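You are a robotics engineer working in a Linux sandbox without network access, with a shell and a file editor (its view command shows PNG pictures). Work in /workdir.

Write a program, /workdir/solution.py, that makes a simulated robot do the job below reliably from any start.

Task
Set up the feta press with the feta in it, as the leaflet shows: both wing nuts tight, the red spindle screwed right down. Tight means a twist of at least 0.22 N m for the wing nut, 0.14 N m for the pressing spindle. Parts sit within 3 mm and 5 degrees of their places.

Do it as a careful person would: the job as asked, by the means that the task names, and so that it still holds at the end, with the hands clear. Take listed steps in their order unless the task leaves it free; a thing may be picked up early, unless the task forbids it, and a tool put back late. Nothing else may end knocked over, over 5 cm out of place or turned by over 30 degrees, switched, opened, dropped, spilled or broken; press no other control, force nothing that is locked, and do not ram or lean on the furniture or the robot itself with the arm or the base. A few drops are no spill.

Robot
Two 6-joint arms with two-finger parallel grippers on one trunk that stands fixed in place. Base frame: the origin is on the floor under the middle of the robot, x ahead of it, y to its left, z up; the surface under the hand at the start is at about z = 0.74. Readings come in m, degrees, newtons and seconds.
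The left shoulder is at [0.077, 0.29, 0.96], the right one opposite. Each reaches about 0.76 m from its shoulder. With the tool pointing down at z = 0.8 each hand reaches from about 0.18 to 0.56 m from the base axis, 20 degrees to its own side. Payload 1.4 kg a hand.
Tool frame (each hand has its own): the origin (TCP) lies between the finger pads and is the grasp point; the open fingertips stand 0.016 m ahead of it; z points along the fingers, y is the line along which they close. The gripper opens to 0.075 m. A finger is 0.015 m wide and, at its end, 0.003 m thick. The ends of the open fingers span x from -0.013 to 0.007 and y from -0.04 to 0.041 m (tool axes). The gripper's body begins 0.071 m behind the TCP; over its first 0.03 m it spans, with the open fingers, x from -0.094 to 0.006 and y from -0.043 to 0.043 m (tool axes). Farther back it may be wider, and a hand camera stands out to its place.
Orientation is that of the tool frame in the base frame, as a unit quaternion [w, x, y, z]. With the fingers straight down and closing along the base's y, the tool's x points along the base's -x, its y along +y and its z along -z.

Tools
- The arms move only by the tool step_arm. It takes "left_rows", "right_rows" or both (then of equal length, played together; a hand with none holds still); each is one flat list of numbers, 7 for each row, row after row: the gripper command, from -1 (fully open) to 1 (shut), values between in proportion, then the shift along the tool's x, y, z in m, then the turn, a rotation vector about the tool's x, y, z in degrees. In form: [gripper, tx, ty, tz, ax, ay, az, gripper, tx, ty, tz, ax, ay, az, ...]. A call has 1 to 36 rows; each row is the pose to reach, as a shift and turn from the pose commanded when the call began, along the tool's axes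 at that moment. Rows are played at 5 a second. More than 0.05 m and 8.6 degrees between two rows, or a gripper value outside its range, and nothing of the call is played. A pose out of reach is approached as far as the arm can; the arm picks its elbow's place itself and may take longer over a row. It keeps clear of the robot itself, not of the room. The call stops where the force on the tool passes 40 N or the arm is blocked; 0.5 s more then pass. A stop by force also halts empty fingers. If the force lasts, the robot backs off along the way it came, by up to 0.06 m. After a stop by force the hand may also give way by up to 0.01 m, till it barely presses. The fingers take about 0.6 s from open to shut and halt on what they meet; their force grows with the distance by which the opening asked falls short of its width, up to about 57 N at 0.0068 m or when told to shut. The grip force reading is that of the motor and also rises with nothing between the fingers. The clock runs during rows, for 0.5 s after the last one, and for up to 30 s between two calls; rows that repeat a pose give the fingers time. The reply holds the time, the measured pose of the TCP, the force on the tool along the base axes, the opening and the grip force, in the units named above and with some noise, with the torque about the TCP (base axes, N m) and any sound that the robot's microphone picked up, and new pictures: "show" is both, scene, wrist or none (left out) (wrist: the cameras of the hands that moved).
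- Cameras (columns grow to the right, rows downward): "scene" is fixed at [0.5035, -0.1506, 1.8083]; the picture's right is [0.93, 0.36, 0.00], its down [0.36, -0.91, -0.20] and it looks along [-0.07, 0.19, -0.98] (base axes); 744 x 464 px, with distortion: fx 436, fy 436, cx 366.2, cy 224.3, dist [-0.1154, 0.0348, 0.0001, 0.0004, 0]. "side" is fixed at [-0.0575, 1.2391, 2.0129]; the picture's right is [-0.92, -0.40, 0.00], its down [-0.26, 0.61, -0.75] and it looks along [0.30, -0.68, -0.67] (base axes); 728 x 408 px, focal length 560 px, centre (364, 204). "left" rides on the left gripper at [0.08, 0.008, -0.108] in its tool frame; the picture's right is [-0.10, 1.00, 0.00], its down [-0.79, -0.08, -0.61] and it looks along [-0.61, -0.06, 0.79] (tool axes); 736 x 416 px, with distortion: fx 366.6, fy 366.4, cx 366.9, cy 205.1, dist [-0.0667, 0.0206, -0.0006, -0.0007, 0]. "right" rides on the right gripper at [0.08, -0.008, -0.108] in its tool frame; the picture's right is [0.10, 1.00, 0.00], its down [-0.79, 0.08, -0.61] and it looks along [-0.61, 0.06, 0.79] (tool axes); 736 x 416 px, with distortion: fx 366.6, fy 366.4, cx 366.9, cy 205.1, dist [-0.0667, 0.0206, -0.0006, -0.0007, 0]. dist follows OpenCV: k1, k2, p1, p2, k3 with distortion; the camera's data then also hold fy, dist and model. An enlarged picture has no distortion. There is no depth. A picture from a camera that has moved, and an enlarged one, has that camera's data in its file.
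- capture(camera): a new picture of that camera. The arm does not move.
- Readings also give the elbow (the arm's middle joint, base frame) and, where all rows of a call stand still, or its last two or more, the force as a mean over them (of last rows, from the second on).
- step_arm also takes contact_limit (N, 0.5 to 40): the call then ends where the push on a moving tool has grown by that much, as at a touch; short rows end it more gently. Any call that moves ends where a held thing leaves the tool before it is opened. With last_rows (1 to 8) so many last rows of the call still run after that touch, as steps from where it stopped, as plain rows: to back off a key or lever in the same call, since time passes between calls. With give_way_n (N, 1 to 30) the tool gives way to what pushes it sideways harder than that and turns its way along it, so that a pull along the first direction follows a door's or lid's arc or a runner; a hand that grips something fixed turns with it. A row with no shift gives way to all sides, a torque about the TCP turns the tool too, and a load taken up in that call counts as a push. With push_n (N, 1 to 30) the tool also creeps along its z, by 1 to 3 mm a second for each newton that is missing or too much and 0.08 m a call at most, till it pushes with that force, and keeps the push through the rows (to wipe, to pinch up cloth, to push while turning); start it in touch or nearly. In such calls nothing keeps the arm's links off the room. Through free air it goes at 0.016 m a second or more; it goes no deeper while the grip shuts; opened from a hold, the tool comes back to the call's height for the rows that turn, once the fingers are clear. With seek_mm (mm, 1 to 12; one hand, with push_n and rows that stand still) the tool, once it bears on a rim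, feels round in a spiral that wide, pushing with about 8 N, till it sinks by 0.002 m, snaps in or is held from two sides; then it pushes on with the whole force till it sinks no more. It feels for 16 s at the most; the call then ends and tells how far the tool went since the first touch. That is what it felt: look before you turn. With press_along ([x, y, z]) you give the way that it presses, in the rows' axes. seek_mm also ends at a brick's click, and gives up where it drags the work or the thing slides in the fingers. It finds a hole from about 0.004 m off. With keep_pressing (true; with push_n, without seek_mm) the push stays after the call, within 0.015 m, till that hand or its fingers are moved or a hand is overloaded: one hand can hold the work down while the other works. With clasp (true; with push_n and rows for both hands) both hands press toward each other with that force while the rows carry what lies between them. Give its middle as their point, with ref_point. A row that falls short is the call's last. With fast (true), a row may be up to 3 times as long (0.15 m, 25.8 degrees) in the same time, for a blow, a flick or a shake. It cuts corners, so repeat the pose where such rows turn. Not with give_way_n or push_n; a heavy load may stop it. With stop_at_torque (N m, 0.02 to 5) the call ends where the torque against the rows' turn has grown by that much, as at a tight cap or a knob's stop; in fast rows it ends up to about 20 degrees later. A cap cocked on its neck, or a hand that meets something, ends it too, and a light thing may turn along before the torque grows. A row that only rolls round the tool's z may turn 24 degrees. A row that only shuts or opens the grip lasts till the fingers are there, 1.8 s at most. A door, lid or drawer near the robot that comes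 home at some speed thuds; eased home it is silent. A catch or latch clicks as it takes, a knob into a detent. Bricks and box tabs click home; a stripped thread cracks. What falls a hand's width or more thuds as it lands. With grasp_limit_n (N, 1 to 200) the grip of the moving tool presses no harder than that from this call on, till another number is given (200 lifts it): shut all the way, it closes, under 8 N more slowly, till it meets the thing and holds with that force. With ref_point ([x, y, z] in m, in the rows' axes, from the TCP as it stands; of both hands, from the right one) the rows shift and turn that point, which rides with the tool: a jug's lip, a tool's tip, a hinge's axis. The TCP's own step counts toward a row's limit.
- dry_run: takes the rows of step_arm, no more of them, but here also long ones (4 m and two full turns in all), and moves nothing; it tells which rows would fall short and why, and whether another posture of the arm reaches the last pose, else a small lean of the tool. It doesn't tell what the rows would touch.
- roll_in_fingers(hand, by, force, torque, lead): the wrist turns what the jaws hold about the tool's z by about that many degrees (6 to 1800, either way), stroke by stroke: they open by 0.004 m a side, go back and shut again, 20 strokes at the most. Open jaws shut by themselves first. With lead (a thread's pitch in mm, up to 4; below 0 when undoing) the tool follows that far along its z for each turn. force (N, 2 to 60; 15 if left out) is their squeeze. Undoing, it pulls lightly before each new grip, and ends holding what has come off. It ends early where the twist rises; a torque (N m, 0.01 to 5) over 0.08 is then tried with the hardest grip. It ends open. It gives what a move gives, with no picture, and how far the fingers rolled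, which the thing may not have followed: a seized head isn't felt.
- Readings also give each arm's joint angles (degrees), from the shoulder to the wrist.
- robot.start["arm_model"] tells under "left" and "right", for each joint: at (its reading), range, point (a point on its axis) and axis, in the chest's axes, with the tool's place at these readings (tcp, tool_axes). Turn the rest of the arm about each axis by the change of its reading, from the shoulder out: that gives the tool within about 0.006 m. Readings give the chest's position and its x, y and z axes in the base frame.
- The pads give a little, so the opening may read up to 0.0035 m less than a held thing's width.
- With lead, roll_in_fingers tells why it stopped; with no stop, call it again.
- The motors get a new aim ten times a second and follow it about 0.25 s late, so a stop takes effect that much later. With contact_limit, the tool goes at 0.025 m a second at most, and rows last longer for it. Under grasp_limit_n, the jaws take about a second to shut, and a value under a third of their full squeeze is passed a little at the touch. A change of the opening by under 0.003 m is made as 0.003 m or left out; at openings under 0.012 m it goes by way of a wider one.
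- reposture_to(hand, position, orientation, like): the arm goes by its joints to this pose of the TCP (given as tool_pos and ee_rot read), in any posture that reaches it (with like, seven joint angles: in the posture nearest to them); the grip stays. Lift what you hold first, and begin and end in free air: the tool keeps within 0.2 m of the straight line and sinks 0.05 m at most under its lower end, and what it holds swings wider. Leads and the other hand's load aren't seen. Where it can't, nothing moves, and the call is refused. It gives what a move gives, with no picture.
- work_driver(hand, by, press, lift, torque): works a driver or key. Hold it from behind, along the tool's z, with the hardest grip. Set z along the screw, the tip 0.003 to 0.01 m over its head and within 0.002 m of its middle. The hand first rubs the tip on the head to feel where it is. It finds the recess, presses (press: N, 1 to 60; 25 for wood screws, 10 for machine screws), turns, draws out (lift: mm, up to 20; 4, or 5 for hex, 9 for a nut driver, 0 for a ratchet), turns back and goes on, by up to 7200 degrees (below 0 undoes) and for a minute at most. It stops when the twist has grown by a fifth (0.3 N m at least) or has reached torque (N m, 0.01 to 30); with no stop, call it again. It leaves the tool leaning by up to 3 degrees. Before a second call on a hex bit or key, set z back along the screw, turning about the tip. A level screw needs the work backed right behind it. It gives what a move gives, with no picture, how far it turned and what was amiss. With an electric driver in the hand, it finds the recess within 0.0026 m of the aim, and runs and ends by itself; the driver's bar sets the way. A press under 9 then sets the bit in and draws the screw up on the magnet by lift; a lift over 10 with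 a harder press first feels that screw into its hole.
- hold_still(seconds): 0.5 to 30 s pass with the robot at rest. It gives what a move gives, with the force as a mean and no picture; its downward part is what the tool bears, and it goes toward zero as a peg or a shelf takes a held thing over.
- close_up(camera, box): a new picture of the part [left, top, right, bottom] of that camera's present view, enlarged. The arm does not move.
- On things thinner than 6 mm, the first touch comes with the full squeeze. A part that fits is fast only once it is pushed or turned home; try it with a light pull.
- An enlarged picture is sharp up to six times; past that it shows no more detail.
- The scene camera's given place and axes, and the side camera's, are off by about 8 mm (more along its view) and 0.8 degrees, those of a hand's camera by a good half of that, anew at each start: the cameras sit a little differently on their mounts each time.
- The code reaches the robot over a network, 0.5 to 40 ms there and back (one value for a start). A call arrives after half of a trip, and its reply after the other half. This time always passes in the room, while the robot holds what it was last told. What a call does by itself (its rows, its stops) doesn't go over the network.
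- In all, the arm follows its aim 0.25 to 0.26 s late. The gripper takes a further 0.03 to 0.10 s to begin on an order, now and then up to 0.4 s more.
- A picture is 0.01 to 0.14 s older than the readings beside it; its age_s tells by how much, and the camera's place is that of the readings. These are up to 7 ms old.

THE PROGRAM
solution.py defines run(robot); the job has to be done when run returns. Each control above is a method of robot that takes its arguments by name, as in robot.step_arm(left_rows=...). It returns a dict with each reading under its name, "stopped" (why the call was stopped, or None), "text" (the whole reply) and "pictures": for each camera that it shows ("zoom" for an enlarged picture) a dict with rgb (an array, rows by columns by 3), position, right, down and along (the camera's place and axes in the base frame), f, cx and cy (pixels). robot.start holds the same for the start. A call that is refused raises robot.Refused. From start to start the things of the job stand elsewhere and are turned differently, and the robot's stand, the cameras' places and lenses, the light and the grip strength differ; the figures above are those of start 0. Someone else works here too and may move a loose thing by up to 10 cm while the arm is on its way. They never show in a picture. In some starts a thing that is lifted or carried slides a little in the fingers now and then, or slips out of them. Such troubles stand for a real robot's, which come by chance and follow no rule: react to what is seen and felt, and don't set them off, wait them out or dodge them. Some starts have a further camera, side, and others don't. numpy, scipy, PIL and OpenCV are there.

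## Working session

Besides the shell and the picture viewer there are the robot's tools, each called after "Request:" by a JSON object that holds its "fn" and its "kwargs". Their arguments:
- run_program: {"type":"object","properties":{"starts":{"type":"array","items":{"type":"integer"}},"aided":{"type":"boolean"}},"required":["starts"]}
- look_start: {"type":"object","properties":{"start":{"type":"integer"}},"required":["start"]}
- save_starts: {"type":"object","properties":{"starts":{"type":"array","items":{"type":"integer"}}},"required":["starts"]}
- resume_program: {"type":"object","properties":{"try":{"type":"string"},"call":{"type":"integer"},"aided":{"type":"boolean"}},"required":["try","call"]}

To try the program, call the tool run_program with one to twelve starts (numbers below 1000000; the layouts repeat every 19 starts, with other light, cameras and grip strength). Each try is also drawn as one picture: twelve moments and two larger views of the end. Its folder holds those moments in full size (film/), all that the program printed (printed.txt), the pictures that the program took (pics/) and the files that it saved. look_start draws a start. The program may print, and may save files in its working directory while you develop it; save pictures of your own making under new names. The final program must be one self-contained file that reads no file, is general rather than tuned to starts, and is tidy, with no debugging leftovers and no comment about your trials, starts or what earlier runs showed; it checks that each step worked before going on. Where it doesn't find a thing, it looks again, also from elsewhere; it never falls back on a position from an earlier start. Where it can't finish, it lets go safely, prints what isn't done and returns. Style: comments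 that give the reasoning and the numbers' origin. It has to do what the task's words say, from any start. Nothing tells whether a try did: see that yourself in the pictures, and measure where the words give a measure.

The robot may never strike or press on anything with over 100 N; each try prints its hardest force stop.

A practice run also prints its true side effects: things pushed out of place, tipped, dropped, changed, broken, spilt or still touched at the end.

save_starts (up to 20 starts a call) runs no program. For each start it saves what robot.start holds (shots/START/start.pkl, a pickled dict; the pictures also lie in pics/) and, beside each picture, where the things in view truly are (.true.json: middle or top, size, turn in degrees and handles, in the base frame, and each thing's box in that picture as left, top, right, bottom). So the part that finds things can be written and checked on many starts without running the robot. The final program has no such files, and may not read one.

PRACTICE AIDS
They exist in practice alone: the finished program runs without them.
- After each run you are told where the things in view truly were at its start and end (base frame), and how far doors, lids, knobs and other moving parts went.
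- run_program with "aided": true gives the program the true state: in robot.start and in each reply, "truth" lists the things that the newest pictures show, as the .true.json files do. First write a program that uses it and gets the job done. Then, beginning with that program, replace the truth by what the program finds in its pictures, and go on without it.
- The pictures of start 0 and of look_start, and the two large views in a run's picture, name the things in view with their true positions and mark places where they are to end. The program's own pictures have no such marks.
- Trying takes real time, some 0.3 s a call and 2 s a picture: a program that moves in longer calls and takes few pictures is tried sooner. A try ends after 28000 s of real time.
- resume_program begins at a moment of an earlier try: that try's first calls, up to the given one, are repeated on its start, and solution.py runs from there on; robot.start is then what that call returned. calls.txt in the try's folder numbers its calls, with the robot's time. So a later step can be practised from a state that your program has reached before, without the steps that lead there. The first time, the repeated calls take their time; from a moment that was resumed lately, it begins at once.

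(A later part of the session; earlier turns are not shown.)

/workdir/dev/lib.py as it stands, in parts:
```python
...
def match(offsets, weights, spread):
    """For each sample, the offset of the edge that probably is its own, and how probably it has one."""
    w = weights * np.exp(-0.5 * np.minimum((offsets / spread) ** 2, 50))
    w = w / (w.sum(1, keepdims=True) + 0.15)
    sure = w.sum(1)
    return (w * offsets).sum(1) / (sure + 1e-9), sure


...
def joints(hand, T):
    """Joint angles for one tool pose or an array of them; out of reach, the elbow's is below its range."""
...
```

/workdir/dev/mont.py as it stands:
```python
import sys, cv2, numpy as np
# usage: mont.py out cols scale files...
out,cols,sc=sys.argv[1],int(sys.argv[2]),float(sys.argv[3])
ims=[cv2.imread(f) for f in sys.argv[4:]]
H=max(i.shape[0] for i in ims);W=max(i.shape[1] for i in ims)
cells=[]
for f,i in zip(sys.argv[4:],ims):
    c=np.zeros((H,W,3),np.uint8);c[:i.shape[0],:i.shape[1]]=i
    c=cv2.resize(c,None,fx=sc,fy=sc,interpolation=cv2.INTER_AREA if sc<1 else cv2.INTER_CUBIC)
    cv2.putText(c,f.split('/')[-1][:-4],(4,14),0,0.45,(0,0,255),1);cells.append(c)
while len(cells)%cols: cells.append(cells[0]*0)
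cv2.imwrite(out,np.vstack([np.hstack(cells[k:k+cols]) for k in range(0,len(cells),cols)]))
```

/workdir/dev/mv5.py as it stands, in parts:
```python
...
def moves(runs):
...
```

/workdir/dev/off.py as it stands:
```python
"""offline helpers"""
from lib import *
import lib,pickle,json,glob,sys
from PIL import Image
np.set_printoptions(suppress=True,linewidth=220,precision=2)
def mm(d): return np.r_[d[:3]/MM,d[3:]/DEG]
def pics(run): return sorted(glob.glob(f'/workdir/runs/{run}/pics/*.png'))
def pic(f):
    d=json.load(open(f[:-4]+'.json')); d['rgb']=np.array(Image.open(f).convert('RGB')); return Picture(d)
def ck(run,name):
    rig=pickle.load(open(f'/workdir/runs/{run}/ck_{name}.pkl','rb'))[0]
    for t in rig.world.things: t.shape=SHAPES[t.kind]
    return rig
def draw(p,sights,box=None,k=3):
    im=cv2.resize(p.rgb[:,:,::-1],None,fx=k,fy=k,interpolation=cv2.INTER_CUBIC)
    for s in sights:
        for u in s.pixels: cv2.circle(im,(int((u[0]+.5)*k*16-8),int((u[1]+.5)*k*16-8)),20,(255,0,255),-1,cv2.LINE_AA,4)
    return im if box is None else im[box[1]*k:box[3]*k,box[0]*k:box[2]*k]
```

```bash
cd /workdir; ls runs/031_start33/ov | sed -n '1,200p' | grep "^01[2-9]\|^020" | tr '\n' ' '; python3 dev/mont.py /tmp/m.jpg 2 1 runs/031_start33/ov/0126_base.jpg runs/031_start33/ov/0130_base.jpg runs/031_start33/ov/0139_base.jpg runs/031_start33/ov/0147_base.jpg runs/031_start33/ov/0170_drain.jpg runs/031_start33/ov/0191_base.jpg;  dev/lg 031_start33 184 216 | cut -c1-200
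```

```text
0124_drain.jpg 0126_base.jpg 0126_drain.jpg 0130_base.jpg 0130_drain.jpg 0139_base.jpg 0139_drain.jpg 0147_base.jpg 0147_drain.jpg 0154_base.jpg 0154_drain.jpg 0161_base.jpg 0161_drain.jpg 0170_base.jpg 0170_drain.jpg 0172_base.jpg 0172_drain.jpg 0177_base.jpg 0177_drain.jpg 0184_drain.jpg 0187_base.jpg 0187_drain.jpg 0191_base.jpg 0191_drain.jpg 0200_base.jpg 0200_drain.jpg 0206_base.jpg 0206_drain.jpg  184 303.1 see drain left f366 True [0.79 0.98 n604] [0.79 0.98 n604] d [0.1 -0.3 -0.6 -0.3 -0.5 -0.]
 184 303.1 leg drain left grasp [60.6 10.3 28.6] z [-0.01, -0.5, -0.87] y [-1.0, 0.0, 0.01] direct cpu 0.1
 184 303.1 >> hover left 
 184 303.1 route rows 38 cpu 0.4
 185 311.8 step l 36 p [358.7 173.1 937.3] q [-37 33 82 83 24 48] w7.3 g40 F [-1.4, 1.1, -1.6] M [0.0, 0.01, 0.02] 
 186 312.8 step l 2 p [358.5 175.4 914.8] q [-37 35 85 79 24 48] w7.3 g40 F [0.1, 0.1, 0.3] M [-0.03, 0.06, -0.01] 
 187 312.8 see base left f366 True [0.80 0.80 n270] [0.80 0.80 n271] d [0.4 0.4 -0. -0. 0.1 -0.]
 187 312.8 see tray left f366 True [0.76 0.93 n153] d [-0. 1. -0.1 0.1 0. 0.]
 187 312.8 see mould left f366 True [0.85 0.98 n176] d [-0.1 -0.8 0.1 -0. 0. -0.]
 187 312.8 see drain left f366 True [0.82 0.94 n603] [0.82 0.94 n603] d [-0.2 0.1 -0.3 0. 0.3 0.2]
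 187 312.8 route rows 8 cpu 0.0
 188 315.7 step l 8 p [318.9 134.2 915.1] q [-46 34 86 81 22 40] w7.3 g40 F [-0.62, 1.08, -0.53] M [-0.04, 0.03, -0.01] 
 189 317.0 step l 4 p [316.4 136. 824.5] q [-46 43 94 65 22 40] w7.3 g40 F [-0.4, -0.7, -0.2] M [-0.01, 0.02, 0.01] 
 190 318.0 step l 2 p [318. 134.2 822.7] q [-46 43 94 65 21 40] w7.3 g40 F [-1.0, 1.3, -0.4] M [0.0, 0.04, -0.04] 
 190 318.0 steer miss [0.6 0.6 -0.6 0. 0.1 0.1]
 191 318.0 see base left f366 True [0.80 0.96 n364] [0.80 0.96 n364] d [-0.7 -2.5 0.6 -0.3 0. -0.1]
 191 318.0 see drain left f366 True [0.82 0.98 n602] [0.82 0.98 n602] d [-0.5 -0.4 -2.1 -1.6 1. 0.2]
 191 318.0 >> insert left 
 192 319.6 step l 2 p [315.4 131.8 814.8] q [-47 45 93 64 22 38] w7.3 g41 F [-1.7, 1.2, -0.2] M [-0.05, 0.09, -0.01] 
 193 320.6 step l 2 p [316.5 133.1 814.5] q [-47 45 94 64 23 38] w7.3 g40 F [0.0, 0.1, -0.4] M [-0.01, 0.04, -0.04] 
 194 321.5 step l 2 p [316.9 131.8 814.7] q [-47 45 94 64 23 38] w7.3 g40 F [-0.3, 1.2, 0.0] M [-0.01, 0.03, 0.0] 
 195 322.5 step l 2 p [319. 130.2 814.8] q [-47 45 93 64 23 38] w7.3 g40 F [-0.3, 0.5, -0.5] M [0.01, 0.04, 0.01] 
 195 322.5 steer miss [2.1 -2.1 -0.3 -0. -0.2 -0.1]
 196 324.0 step l 2 {'contact_limit': 4} p [320.2 133.8 806.9] q [-47 47 93 63 24 37] w7.3 g41 F [0.3, -0.8, -0.2] M [-0.04, -0.12, -0.01] STOP stopped in row 2 (left hand): touch; the commanded pose 
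 197 327.8 step l 2 {'push_n': 4, 'seek_mm': 4, 'press_along': [-0.5421686626396889, -0.06518899604141748, 0.8377371521226711]} p [320.7 134.3 800.4] q [-48 48 94 61 27 36] w7.3 g40 F [-1.02, -0.85, 3
 197 327.8 text: the left tool went since the first touch: [-0.0001, -0.0003, -0.0052]
 198 328.8 step l 2 {'contact_limit': 8} p [320.8 134.7 799.1] q [-48 48 94 61 27 35] w7.3 g41 F [-1.6, -0.9, 6.3] M [-0.26, -0.2, -0.06] 
 199 329.7 step l 2 p [319.7 133.5 811.3] q [-48 46 94 62 27 35] w7.3 g40 F [1.0, -0.6, -1.2] M [0.04, 0.04, 0.0] 
 200 329.7 see base left f366 True [0.81 1.00 n364] [0.81 1.00 n365] d [-4.4 -2.6 0.6 -0.1 0.1 0.1]
 200 329.7 see tray left f366 True [0.72 0.75 n95] d [0. 0.5 -0.4 0. -0.1 -0.1]
 200 329.7 see drain left f366 True [0.81 0.98 n602] [0.81 0.98 n603] d [0.4 0. 0.1 -1.1 -0.5 0.2]
 201 331.4 step l 2 p [317.4 132.2 815.4] q [-47 46 92 65 23 38] w7.3 g40 F [-0.3, 0.8, -1.3] M [-0.06, 0.03, 0.01] 
 202 332.4 step l 2 p [316.5 133.6 815.4] q [-47 46 93 65 23 38] w7.3 g40 F [0.4, -0.7, -1.6] M [0.0, 0.01, -0.04] 
 203 333.3 step l 2 p [317. 133.4 815.3] q [-47 46 93 65 23 38] w7.3 g41 F [-0.7, -0.6, -1.2] M [-0.01, 0.02, -0.01] 
 204 334.3 step l 2 p [318.2 131.9 815.4] q [-47 46 92 65 23 38] w7.3 g40 F [-0.6, 0.5, -0.2] M [-0.01, 0.08, 0.0] 
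 204 334.3 steer miss [0.6 -0.8 0.5 -0.4 0. -0.]
 205 335.7 step l 2 {'contact_limit': 4} p [318.3 132.2 800.4] q [-47 48 93 63 23 38] w7.3 g40 F [0.1, -0.6, 1.2] M [0.02, 0.05, -0.03] 
 206 335.7 see base left f366 True [0.80 1.00 n377] [0.80 1.00 n377] d [-1.1 -1.8 -0.1 -0. 0.1 -0.1]
 206 335.7 see tray left f366 True [0.79 0.67 n246] d [0.1 0.6 -0. -0. 0.1 0.]
 206 335.7 see drain left f366 True [0.78 0.97 n603] [0.75 0.97 n605] d [0.1 -0.1 -0.5 -0.7 0. 0.]
 207 337.3 step l 2 p [318.9 132. 800.8] q [-47 48 93 63 23 38] w7.3 g40 F [-0.6, 0.5, 0.0] M [-0.01, 0.01, -0.03] 
 208 338.3 step l 2 p [317.7 130.8 802.2] q [-47 48 92 64 24 38] w7.3 g40 F [-0.5, 1.7, -0.4] M [0.0, 0.05, 0.0] 
 209 339.2 step l 2 p [316. 132.1 801.5] q [-47 48 92 64 24 38] w7.3 g40 F [0.9, -0.2, -1.0] M [-0.02, 0.09, 0.03] 
 210 340.2 step l 2 p [316.7 131.3 802.1] q [-47 48 92 64 24 38] w7.3 g40 F [-0.6, 0.0, -0.5] M [-0.06, 0.02, 0.03] 
 210 340.2 steer miss [-0.1 -0.3 0.4 -0.1 -0.1 0.1]
 211 341.1 step l 2 {'contact_limit': 4} p [317.1 131. 801.] q [-47 49 92 64 24 38] w7.3 g41 F [-1.3, 1.0, -0.4] M [0.02, 0.05, -0.02] 
 212 341.1 see base left f366 True [0.80 1.00 n387] [0.80 1.00 n387] d [-0.2 -0.7 0.2 0.1 0. -0.1]
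 212 341.1 see tray left f366 True [0.80 0.75 n244] d [0.1 0.5 0. -0. 0. 0.]
 212 341.1 see drain left f366 True [0.80 0.97 n603] [0.69 0.98 n609] d [0. -0. -0.3 -0.3 -0. -0.]
 212 341.1 >> release left 
 213 342.9 step l 1 p [316.7 132.1 801.] q [-47 49 92 64 24 37] w14.3 g0 F [0.74, -0.53, -0.01] M [0.04, 0.0, -0.03] 
 214 343.8 step l 2 p [317.5 110.4 833.4] q [-50 48 85 72 24 35] w14.3 g0 F [0.5, -0.4, 0.1] M [0.0, 0.0, 0.01] 
 215 343.8 see base left f366 True [0.77 0.99 n414] [0.77 0.99 n414] d [0.4 -0.5 0.6 0. -0.2 0.]
 215 343.8 see tray left f366 True [0.74 0.33 n319] d [0.1 0.5 -0.2 -0.1 -0. -0.1]
 215 343.8 see drain left f366 True [0.77 0.97 n658] [0.77 0.97 n658] d [0.6 0.2 0.3 -0.1 0. 0.2]
 216 343.8 see drain left f619 True [0.78 0.96 n660] d [-0.1 -0. 0.2 -0.1 -0. -0.1]
 216 343.8 CHECKPOINT mould after call 216
 216 343.8 >> stack mould 
 216 343.8 leg mould left grasp [0. 0. 52.] z [0.0, 0.0, -1.0] y [-0.0, -1.0, -0.0] direct cpu 0.8
 216 343.8 >> take left mould 
 216 343.8 route rows 13 cpu 0.0
```

View /tmp/m.jpg

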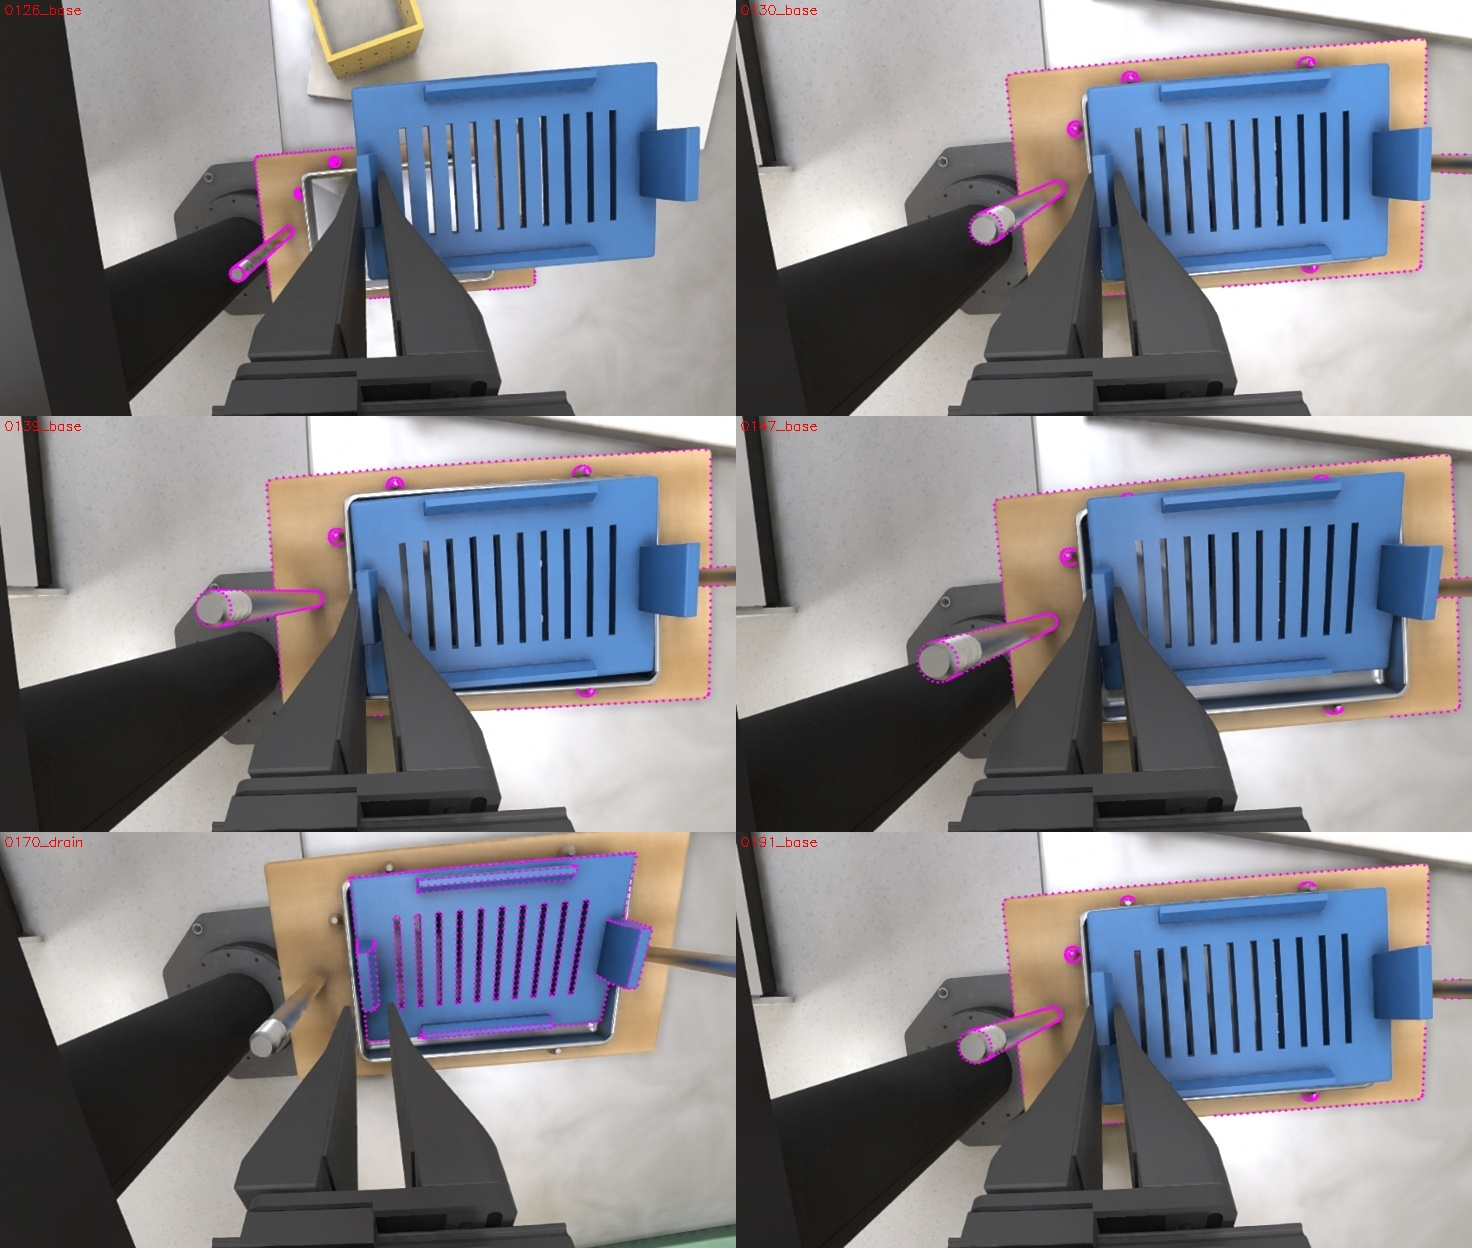

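```bash
cd /workdir/dev; cat > mv6.py <<'E'
from mv5 import *
import re,os
for d in sorted(glob.glob('/workdir/runs/03[01]_*')):
    run=os.path.basename(d); M=moves([run]); sees={}
    for l in open(d+'/log.txt'):
        m=re.match(r'\s*(\d+)\s+[\d.]+\s+see (\w+) (left|right) f(\d+) True .* d \[([^\]]*)\] sd',l)
        if m and int(m[4])<400: sees.setdefault((int(m[1]),m[3]),[]).append((m[2],np.array(m[5].split(),float)))
    for h in HANDS:
        ev=sorted([(m['n'],'m',m) for m in M if m['h']==h]+[(n,'s',v) for (n,hh),v in sees.items() if hh==h],key=lambda e:e[0])
        out=[]
        for play in (0.12,0.2,0.3,0.45):
            lag=0;lag0=0;rows=[];l12=0;l120=0;dist=0;contact=False
            for n,k,v in ev:
                if k=='m':
                    sw=joints(h,v['B'])[0]-joints(h,v['A'])[0]; lag=np.clip(lag-sw,-play,play); l12=np.clip(l12-sw,-.12,.12); T=v['B']; dist+=np.linalg.norm(gap(v['A'],v['B'])[:3]); contact|=bool(v['stop']) or 'push_n' in v['opt'] or 'stop_at_torque' in v['opt']
                else:
                    o=[x for x in v if x[0] in('base','bar','mould')]
                    if o and dist<0.25 and not contact and dist>0:
                        r=T[:2,3]-HIP[h][:2]; rho=np.linalg.norm(r); t=np.array([-r[1],r[0]])/rho
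                        rows.append((-(o[0][1][:2]@t)*MM/rho/DEG+(l12-l120),lag-lag0,o[0][1][:2]@r/rho,rho))
                    lag0=lag;l120=l12;dist=0;contact=False
            rows=np.array(rows)
            if len(rows)>3: out.append('%.2f:%.2f'%(play,np.sqrt(np.mean(np.clip((rows[:,0]-rows[:,1])*DEG*rows[:,3]/MM,-4,4)**2))))
        if out: print(run,h,len(rows),out,'radial %.2f'%np.sqrt(np.mean(np.clip(rows[:,2],-4,4)**2)))
E
PYTHONPATH=.:$PYTHONPATH python3 mv6.py
```

```text
030_start19 left 6 ['0.12:1.12', '0.20:1.75', '0.30:2.44', '0.45:2.73'] radial 1.15
030_start20 left 9 ['0.12:1.77', '0.20:1.98', '0.30:2.27', '0.45:2.41'] radial 0.62
030_start29 left 5 ['0.12:0.95', '0.20:1.70', '0.30:2.81', '0.45:2.97'] radial 1.09
030_start30 left 5 ['0.12:2.01', '0.20:2.58', '0.30:2.86', '0.45:2.86'] radial 0.65
030_start33 left 5 ['0.12:2.41', '0.20:2.70', '0.30:2.95', '0.45:3.29'] radial 0.60
031_start19 left 16 ['0.12:0.95', '0.20:1.24', '0.30:1.53', '0.45:2.02'] radial 0.65
031_start25 left 26 ['0.12:1.18', '0.20:1.42', '0.30:2.01', '0.45:2.44'] radial 0.60
031_start25 right 8 ['0.12:1.30', '0.20:1.91', '0.30:2.21', '0.45:2.22'] radial 1.20
031_start31 left 40 ['0.12:1.26', '0.20:1.40', '0.30:1.84', '0.45:2.52'] radial 0.57
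031_start31 right 8 ['0.12:1.83', '0.20:2.16', '0.30:2.73', '0.45:2.91'] radial 1.18
031_start33 left 27 ['0.12:1.36', '0.20:1.76', '0.30:2.18', '0.45:2.73'] radial 0.54
031_start33 right 9 ['0.12:1.74', '0.20:1.74', '0.30:1.74', '0.45:1.74'] radial 0.40
```

```bash
cd /workdir; ls; ls dev dev/src; wc -l dev/src/*; cat dev/mk.sh
```

```text
dev
pics
runs
shots
solution.py
start0
dev:
__pycache__
ba0.py
ba1.pkl
ba1.py
col0.pkl
col0.py
dv.py
ed.py
err0.py
err1.py
err2.py
err3.py
fin0.pkl
fin0.py
lay0.py
lg
lib.py
lib0.py
mk.sh
mkworld.py
mod0.py
mont.py
mv0.py
mv1.py
mv2.py
mv3.py
mv4.py
mv5.py
mv6.py
off.py
plot.py
src
src_ctx2
t_fit.py
t_fix.py
t_scan.py
t_tray.py
t_tray2.py
t_tray3.py
tru.py
x0.py
x1.py
x2.py
x3.py
x4.py
x5.py
x6.py
xs.py

dev/src:
p00_head.py
p10_shape.py
p20_parts.py
p30_picture.py
p40_world.py
p50_survey.py
p60_plan.py
p70_rig.py
p80_handle.py
p82_drag.py
p85_screw.py
p90_job.py
    79 dev/src/p00_head.py
   133 dev/src/p10_shape.py
    96 dev/src/p20_parts.py
   236 dev/src/p30_picture.py
   270 dev/src/p40_world.py
   103 dev/src/p50_survey.py
   238 dev/src/p60_plan.py
   364 dev/src/p70_rig.py
   224 dev/src/p80_handle.py
   110 dev/src/p82_drag.py
   130 dev/src/p85_screw.py
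   110 dev/src/p90_job.py
  2093 total
#!/bin/bash
# concatenates the pieces into dev/lib.py
cd /workdir/dev && cat src/p*.py > lib.tmp && mv lib.tmp lib.py
```

```bash
cd /workdir; cat dev/src/p60*.py
```

```text
# --------------------------------------------------------------------------------------
# Room for the gripper: a map of heights, widened by three margins
# --------------------------------------------------------------------------------------
MARGINS = np.array([1.5, 4.5, 9]) * MM  # for fingertips, fingers and everything farther back


def probes_of(shape, spacing):
    """Points that leave no wider gap on the surface, so that no rod can pass between them."""
    points = np.vstack([shape.points, shape.cloud])
    kept, away = [], np.full(len(points), np.inf)
    while away.max() > spacing:
        kept.append(away.argmax())
        away = np.minimum(away, np.linalg.norm(points - points[kept[-1]], axis=1))
    return points[kept]


FINGER_PROBES, PALM_PROBES = np.vstack([FINGERS[1].points[FINGERS[1].points[:, 2] > 0], probes_of(FINGERS[1], 7.5 * MM)]), probes_of(PALM, 11 * MM)
PROBES = np.vstack([FINGER_PROBES, FINGER_PROBES * [1, -1, 1], PALM_PROBES]).astype("f4")
PROBE_SIDE = np.repeat([1, -1, 0], [len(FINGER_PROBES), len(FINGER_PROBES), len(PALM_PROBES)]).astype("f4")
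PROBE_LEVEL = np.digitize(-PROBES[:, 2], [5 * MM, 35 * MM])
# The robot's own shoulder beam, arm bases and mast.
TRUNK = Shape([(block((-76, 168), (-440, 440), (810, 852)), "black"), (cylinder(50, 850, 1500), "black")] +
              [(cylinder(65, 850, 1000, (60, y)), "black") for y in (-300, 300)], step=200)


class Relief:
    CORNER, CELL, CELLS = np.array([-0.05, -0.7]), 1.5 * MM, (700, 1000)

    def __init__(self, world, without=()):
        self.height = np.full(self.CELLS, TABLE, "f4")
        self.add(TRUNK, np.eye(4))
        for thing in world.things:
            if thing not in without and not isinstance(thing.parent, Arm):
                self.add(thing.shape, thing.T)
        discs = [cv2.getStructuringElement(cv2.MORPH_ELLIPSE, (2 * round(m / self.CELL) + 1,) * 2) for m in MARGINS]
        self.widened = np.array([cv2.dilate(self.height, disc) + m for disc, m in zip(discs, MARGINS)], "f4")

    def add(self, shape, T):
        for corners, planes in zip(shape.corners, shape.planes):
            corners, normals = apply(T, corners), planes[:, :3] @ T[:3, :3].T
            cells = (corners[:, :2] - self.CORNER) / self.CELL
            low, high = np.clip([cells.min(0), cells.max(0) + 2], 0, self.CELLS).astype(int)
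            if (high > low).all():
                inside = np.zeros(high - low, "u1")
                cv2.fillConvexPoly(inside, cv2.convexHull(np.round((cells - low)[:, ::-1] * 16).astype("i4")), 1, shift=4)
                x, y = (self.CORNER[k] + self.CELL * np.arange(low[k], high[k]) for k in (0, 1))
                top = np.full(high - low, corners[:, 2].max())
                for n, d in zip(normals, planes[:, 3] - normals @ T[:3, 3]):
                    if n[2] > 0.3:
                        top = np.minimum(top, -(d + n[0] * x[:, None] + n[1] * y) / n[2])
                part = self.height[low[0]:high[0], low[1]:high[1]]
                part[:] = np.where(inside, np.maximum(part, top), part)

    def cells(self, points):
        at = np.clip(((points[..., :2] - self.CORNER.astype("f4")) / self.CELL + 0.5).astype("i4"), 0, np.array(self.CELLS, "i4") - 1)
        return at[..., 0] * self.CELLS[1] + at[..., 1]

    def lack(self, points, level):
        """How far the points (last axis but one) would have to rise to be clear; below zero they are."""
        return (self.widened.take(self.cells(points) + level * self.height.size) - points[..., 2]).max(-1)

    def gripper_lack(self, tools, widths, level=PROBE_LEVEL):
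        tools = tools.astype("f4")
        points = PROBES @ tools[:, :3, :3].transpose(0, 2, 1) + tools[:, None, :3, 3]
        points += (np.reshape(widths, (-1, 1)).astype("f4") / 2 * PROBE_SIDE)[..., None] * tools[:, None, :3, 1]
        return self.lack(points, level)


# --------------------------------------------------------------------------------------
# Grasps
# --------------------------------------------------------------------------------------
def around(step=15):
    return [rot(Z, a) @ X for a in range(0, 180, step)]


# For each kind: middle of the pinch (mm), closing axis, width (mm), how far the tips go past it (mm), cost.
PINCHES = {
    "base": [((x, 0, 45), axis, 8, 6, 0) for x in (-88, 88) for axis in around()],
    "tray": [((x, y, 12), Y, 2.6, 6, abs(x) / 50) for x in (-22, 0, 22) for y in (-46, 46)] +
            [((x, y, 12), X, 2.6, 6, 0.6 + abs(y) / 50) for x in (-68.6, 68.6) for y in (-24, 0, 24)],
    "drain": [((x, y, z), X, 7.9, 6, abs(y) / 20 + (z > 18) * 0.4) for x in (-60.5, 60.5) for y in (-5, 0, 5) for z in (17, 21)],
    "mould": [((0, 0, 44), Y, 66, 8, 0)] + [((0, y, 46), Y, 3.5, 8, 0.4) for y in (-31.2, 31.2)] +
             [((x, y, 46), X, 3.5, 8, 0.8 + abs(y) / 50) for x in (-53.7, 53.7) for y in (-14, 0, 14)],
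    "feta": [((0, 0, 33), Y, 55, 5, 0)],
    "plate": [((0, 0, 23), axis, 25.8, 6, 0) for axis in around()],
    "tube": [((0, 0, 75), axis, 17.8, 7, 0) for axis in around()],
    # Squeezed across its diagonal, the bar can be reached by a leaning tool, though it sits less firmly.
    "bar": [((x, 0, 9), rot(X, a) @ Y, 32 * np.cos(a * DEG) + 13.8 * np.sin(abs(a) * DEG), 6 + abs(a) / 8, abs(x) / 40 + abs(a) / 14)
            for x in (-15, 0, 15) for a in (-32, -24, -12, 0, 12, 24, 32)],
    # By its wing tips (aslant if it has rolled onto one of them), or by its hub.
    "nut": [((0, 0, 16.5), rot(Z, a) @ X, 41.6 - abs(a) / 18, 4, 0.2 + abs(a) / 40) for a in (-18, 0, 18)] + [((0, 0, 8), Y, 17, 5, 0)],
    "spindle": [((0, 0, 56), axis, 42.3, 7, 0) for axis in around(60) @ rot(Z, 30)] +
               [((0, 0, 56), axis, 47, 7, 0.4) for axis in around(60)] + [((0, 0, 31), axis, 10.8, 7, 0.3) for axis in around(30)],
}
SQUEEZE = {"feta": 5, "base": 20, "bar": 60}  # N; the feta would keep a dent from about 7 N on
WIDE, NARROW = 14 * MM, 7 * MM  # by how much the jaws stand open beyond the pinch
BACK_OFF, LIFT, HOVER = 40 * MM, 26 * MM, 12 * MM  # LIFT clears the pegs, cradles and holder
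REGRIP = 1.5  # the cost of putting a thing down on the way; leaning the tool by 50 degrees costs 1


def opened(width, by):
    """Under 12 mm the jaws would go by way of a wider opening."""
    return np.clip(width + by, 12.5 * MM, OPEN)


def clears(tool, opening, cloud, margin):
    """Whether the fingers keep the margin from all points, and the palm 5 mm."""
    return all(part.depth(apply(inv(where), cloud)).max() < -(5 * MM if part is PALM else margin) for part, where in gripper(tool, min(opening, OPEN)))


@functools.cache
def grasps_of(kind):
    """Tool poses in a thing's frame, each pinch from all sides and either way round; their widths and costs."""
    rows, cloud = [], SHAPES[kind].cloud
    for at, axis, width, past, cost in PINCHES[kind]:
        for y, lean in itertools.product((axis, -np.asarray(axis)), np.arange(-105, 106, 7.5 if kind == "nut" else 15)):
            z = rot(y, lean) @ unit(-Z + y * y[2])
            T = pose(np.array(at) * MM + (past - 16) * MM * z, np.c_[np.cross(y, z), y, z])
            if all(clears(T, width * MM + by, cloud, 0.8 * MM) for by in (NARROW / 2, WIDE)):
                rows.append((T, width * MM, cost))
    return [np.array(column) for column in zip(*rows)]


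def moved(tools, up=0.0, back=0.0):
    tools = tools.copy()
    tools[..., :3, 3] -= back * tools[..., :3, 2]
    tools[..., 2, 3] += up
    return tools


def strain(arm, tools, rise):
    """The cost of working at these tool poses, of backing off from them and of rising by rise. A camera
    that looks far from straight down sees little of what lies under the fingers."""
    room = np.min([leeway(arm.aims(T)) for T in (tools, moved(tools, up=rise), moved(tools, back=BACK_OFF))], 0)
    lean, gaze = (np.arccos(np.clip(-tools[..., 2, :3] @ way, -1, 1)) / DEG for way in (Z, arm.camera.local[:3, 2]))
    return np.where(room > 0, np.maximum(1 - room / 12, 0) ** 2 * 1.5 + (lean / 50) ** 2 + (np.maximum(gaze - 45, 0) / 35) ** 2, np.inf)


def way_in(relief, tools, openings):
    """By how much the gripper would have to rise to come clear along its own axis to each pose."""
    return np.max([relief.gripper_lack(moved(tools, back=back), openings) for back in (0, BACK_OFF / 2, BACK_OFF)], 0)


def take_costs(arm, relief, tools, widths, costs):
    """Adds to the costs that of taking hold at each tool pose."""
    costs = costs + strain(arm, tools, LIFT)
    k = np.flatnonzero(np.isfinite(costs))
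    for by, allowed, extra in [(WIDE, 0, 0.7), (NARROW, 0, 2), (NARROW, MARGINS[0], np.inf)]:
        k = k[way_in(relief, tools[k], opened(widths[k], by)) > allowed]
        costs[k] += extra
    return costs


def put_costs(arm, relief, tools, widths, costs, seat, spare=MARGINS[0]):
    """Adds to the costs that of letting go at each tool pose, or as far above it as the seat allows."""
    costs = costs + strain(arm, tools, seat.entry + HOVER)
    k = np.flatnonzero(np.isfinite(costs))
    lack = way_in(relief, tools[k], opened(widths[k], NARROW)).clip(0)
    costs[k] += np.where(lack <= seat.fall + spare, lack / 0.02 + 2 * (lack > seat.fall), np.inf)
    return costs


class Seat:
    """Where a thing is to be let go on another (None: in the room). entry: how far above that it meets
    what guides it; fall: from how far above that it may be let go if the fingers lack room; within:
    how far off to the side it may end; suits: adds costs for the grasps that won't do; ends: where it
    comes to rest, if it is let go tipped."""

    def __init__(self, on, local, entry=0.0, fall=0.0, within=np.inf, suits=None, ends=None):
        self.on, self.local, self.entry, self.fall, self.within, self.suits = on, local, entry, fall, within, suits
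        self.ends = local if ends is None else ends

    @property
    def T(self):
        return self.local if self.on is None else self.on.T @ self.local


def free_seats(world, relief, kind, near, count):
    """Level places on and between the boards where the kind can be put down for a new grip; the
    nearer to the points near, the more of them. A nut rights itself from a tip of up to 44 degrees."""
    rng, shape = np.random.default_rng(), SHAPES[kind]
    boards = np.array([board.T[:2, 3] for board in world.all("green board", "white board")] or [near[0][:2]])
    low, high = boards.min(0) - (0.17, 0.12), boards.max(0) + (0.17, 0.12)
    low[0] = max(low[0], world.edge + 0.03)
    ways = [(rest, 0) for rest, _ in RESTS[kind][:1]] + [(UPRIGHT, tip) for tip in ([-24, -12, 12, 24] if kind == "nut" else [])]
    seats = []
    for _ in range(40 * count):
        at = near[rng.integers(len(near))][:2] + rng.normal(size=2) * rng.uniform(0.04, 0.2)
        (rest, tip), turn = ways[rng.integers(len(ways))], rot(Z, rng.uniform(0, 360))
        points = np.r_[at, 0] + (shape.cloud - shape.middle) @ (turn @ rest).T
        heights = relief.height.take(relief.cells(np.vstack([points + 10 * MM * way for way in (X, -X, Y, -Y)])))
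        if np.ptp(heights) < 2 * MM and heights[0] < TABLE + 1.5 * BOARD and ((points[:, :2] > low) & (points[:, :2] < high)).all():
            rests = pose(np.r_[at, heights.mean() - points[:, 2].min()] - turn @ rest @ shape.middle, turn @ rest)
            edge = pose(-np.sign(tip) * HUB * Y)
            seats.append(Seat(None, rests @ edge @ pose(R=rot(X, tip)) @ inv(edge), fall=2 * MM, ends=rests))
            if len(seats) == count:
                break
    return seats


def next_leg(world, thing, seats, known=()):
    """The arm, grasp and seat of the first leg of the best way to bring a thing to one of the seats.
    Where one grip can't do it well, the way leads over one or two places on the table, new or known."""
    arms, (grasps, widths, own) = list(world.arms.values()), grasps_of(thing.kind)
    relief, holder = Relief(world, [thing]), thing.parent if thing.parent in arms else None
    if holder:
        grasps, widths, own = np.vstack([grasps, [inv(thing.local)]]), np.r_[widths, holder.width], np.r_[own, np.inf]

    def taking(T, among):
        return np.array([take_costs(arm, relief, T @ grasps, widths, np.where(ok, own, np.inf)) for arm, ok in zip(arms, among)])

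    def putting(seat, among):
        return np.array([put_costs(arm, relief, seat.T @ grasps, widths, np.where(ok, 0.0, np.inf) + (seat.suits(arm, seat, grasps) if seat.suits else 0), seat)
                         for arm, ok in zip(arms, among)])

    every = np.ones((2, len(grasps)), bool)
    first, last = taking(thing.T, every & (not holder)), np.array([putting(seat, every) for seat in seats])
    if holder:
        first[arms.index(holder), -1] = 0
    totals, stops = first + last, list(seats)
    for twice in (False, True):
        if totals.min() < (2 * REGRIP + 5 if twice else REGRIP + 1.5):
            break
        places = free_seats(world, relief, thing.kind, [thing.T[:3, 3], seats[0].T[:3, 3]], 300) + list(known)
        if not places:
            break
        down = np.array([putting(place, twice | np.isfinite(first)) for place in places]) + REGRIP
        up = np.array([taking(place.ends, twice | np.isfinite(last).any(0)) for place in places])
        onward = (up + last.min(0)).min((1, 2))
        if twice:
            onward = (up + (down + onward[:, None, None]).min(0)).min((1, 2))
        totals, stops = np.concatenate([totals, first + down + onward[:, None, None]]), stops + places
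    if not np.isfinite(totals.min()):
        return None
    stop, arm, k = np.unravel_index(totals.argmin(), totals.shape)
    return arms[arm], grasps[k], widths[k], stops[stop]
```

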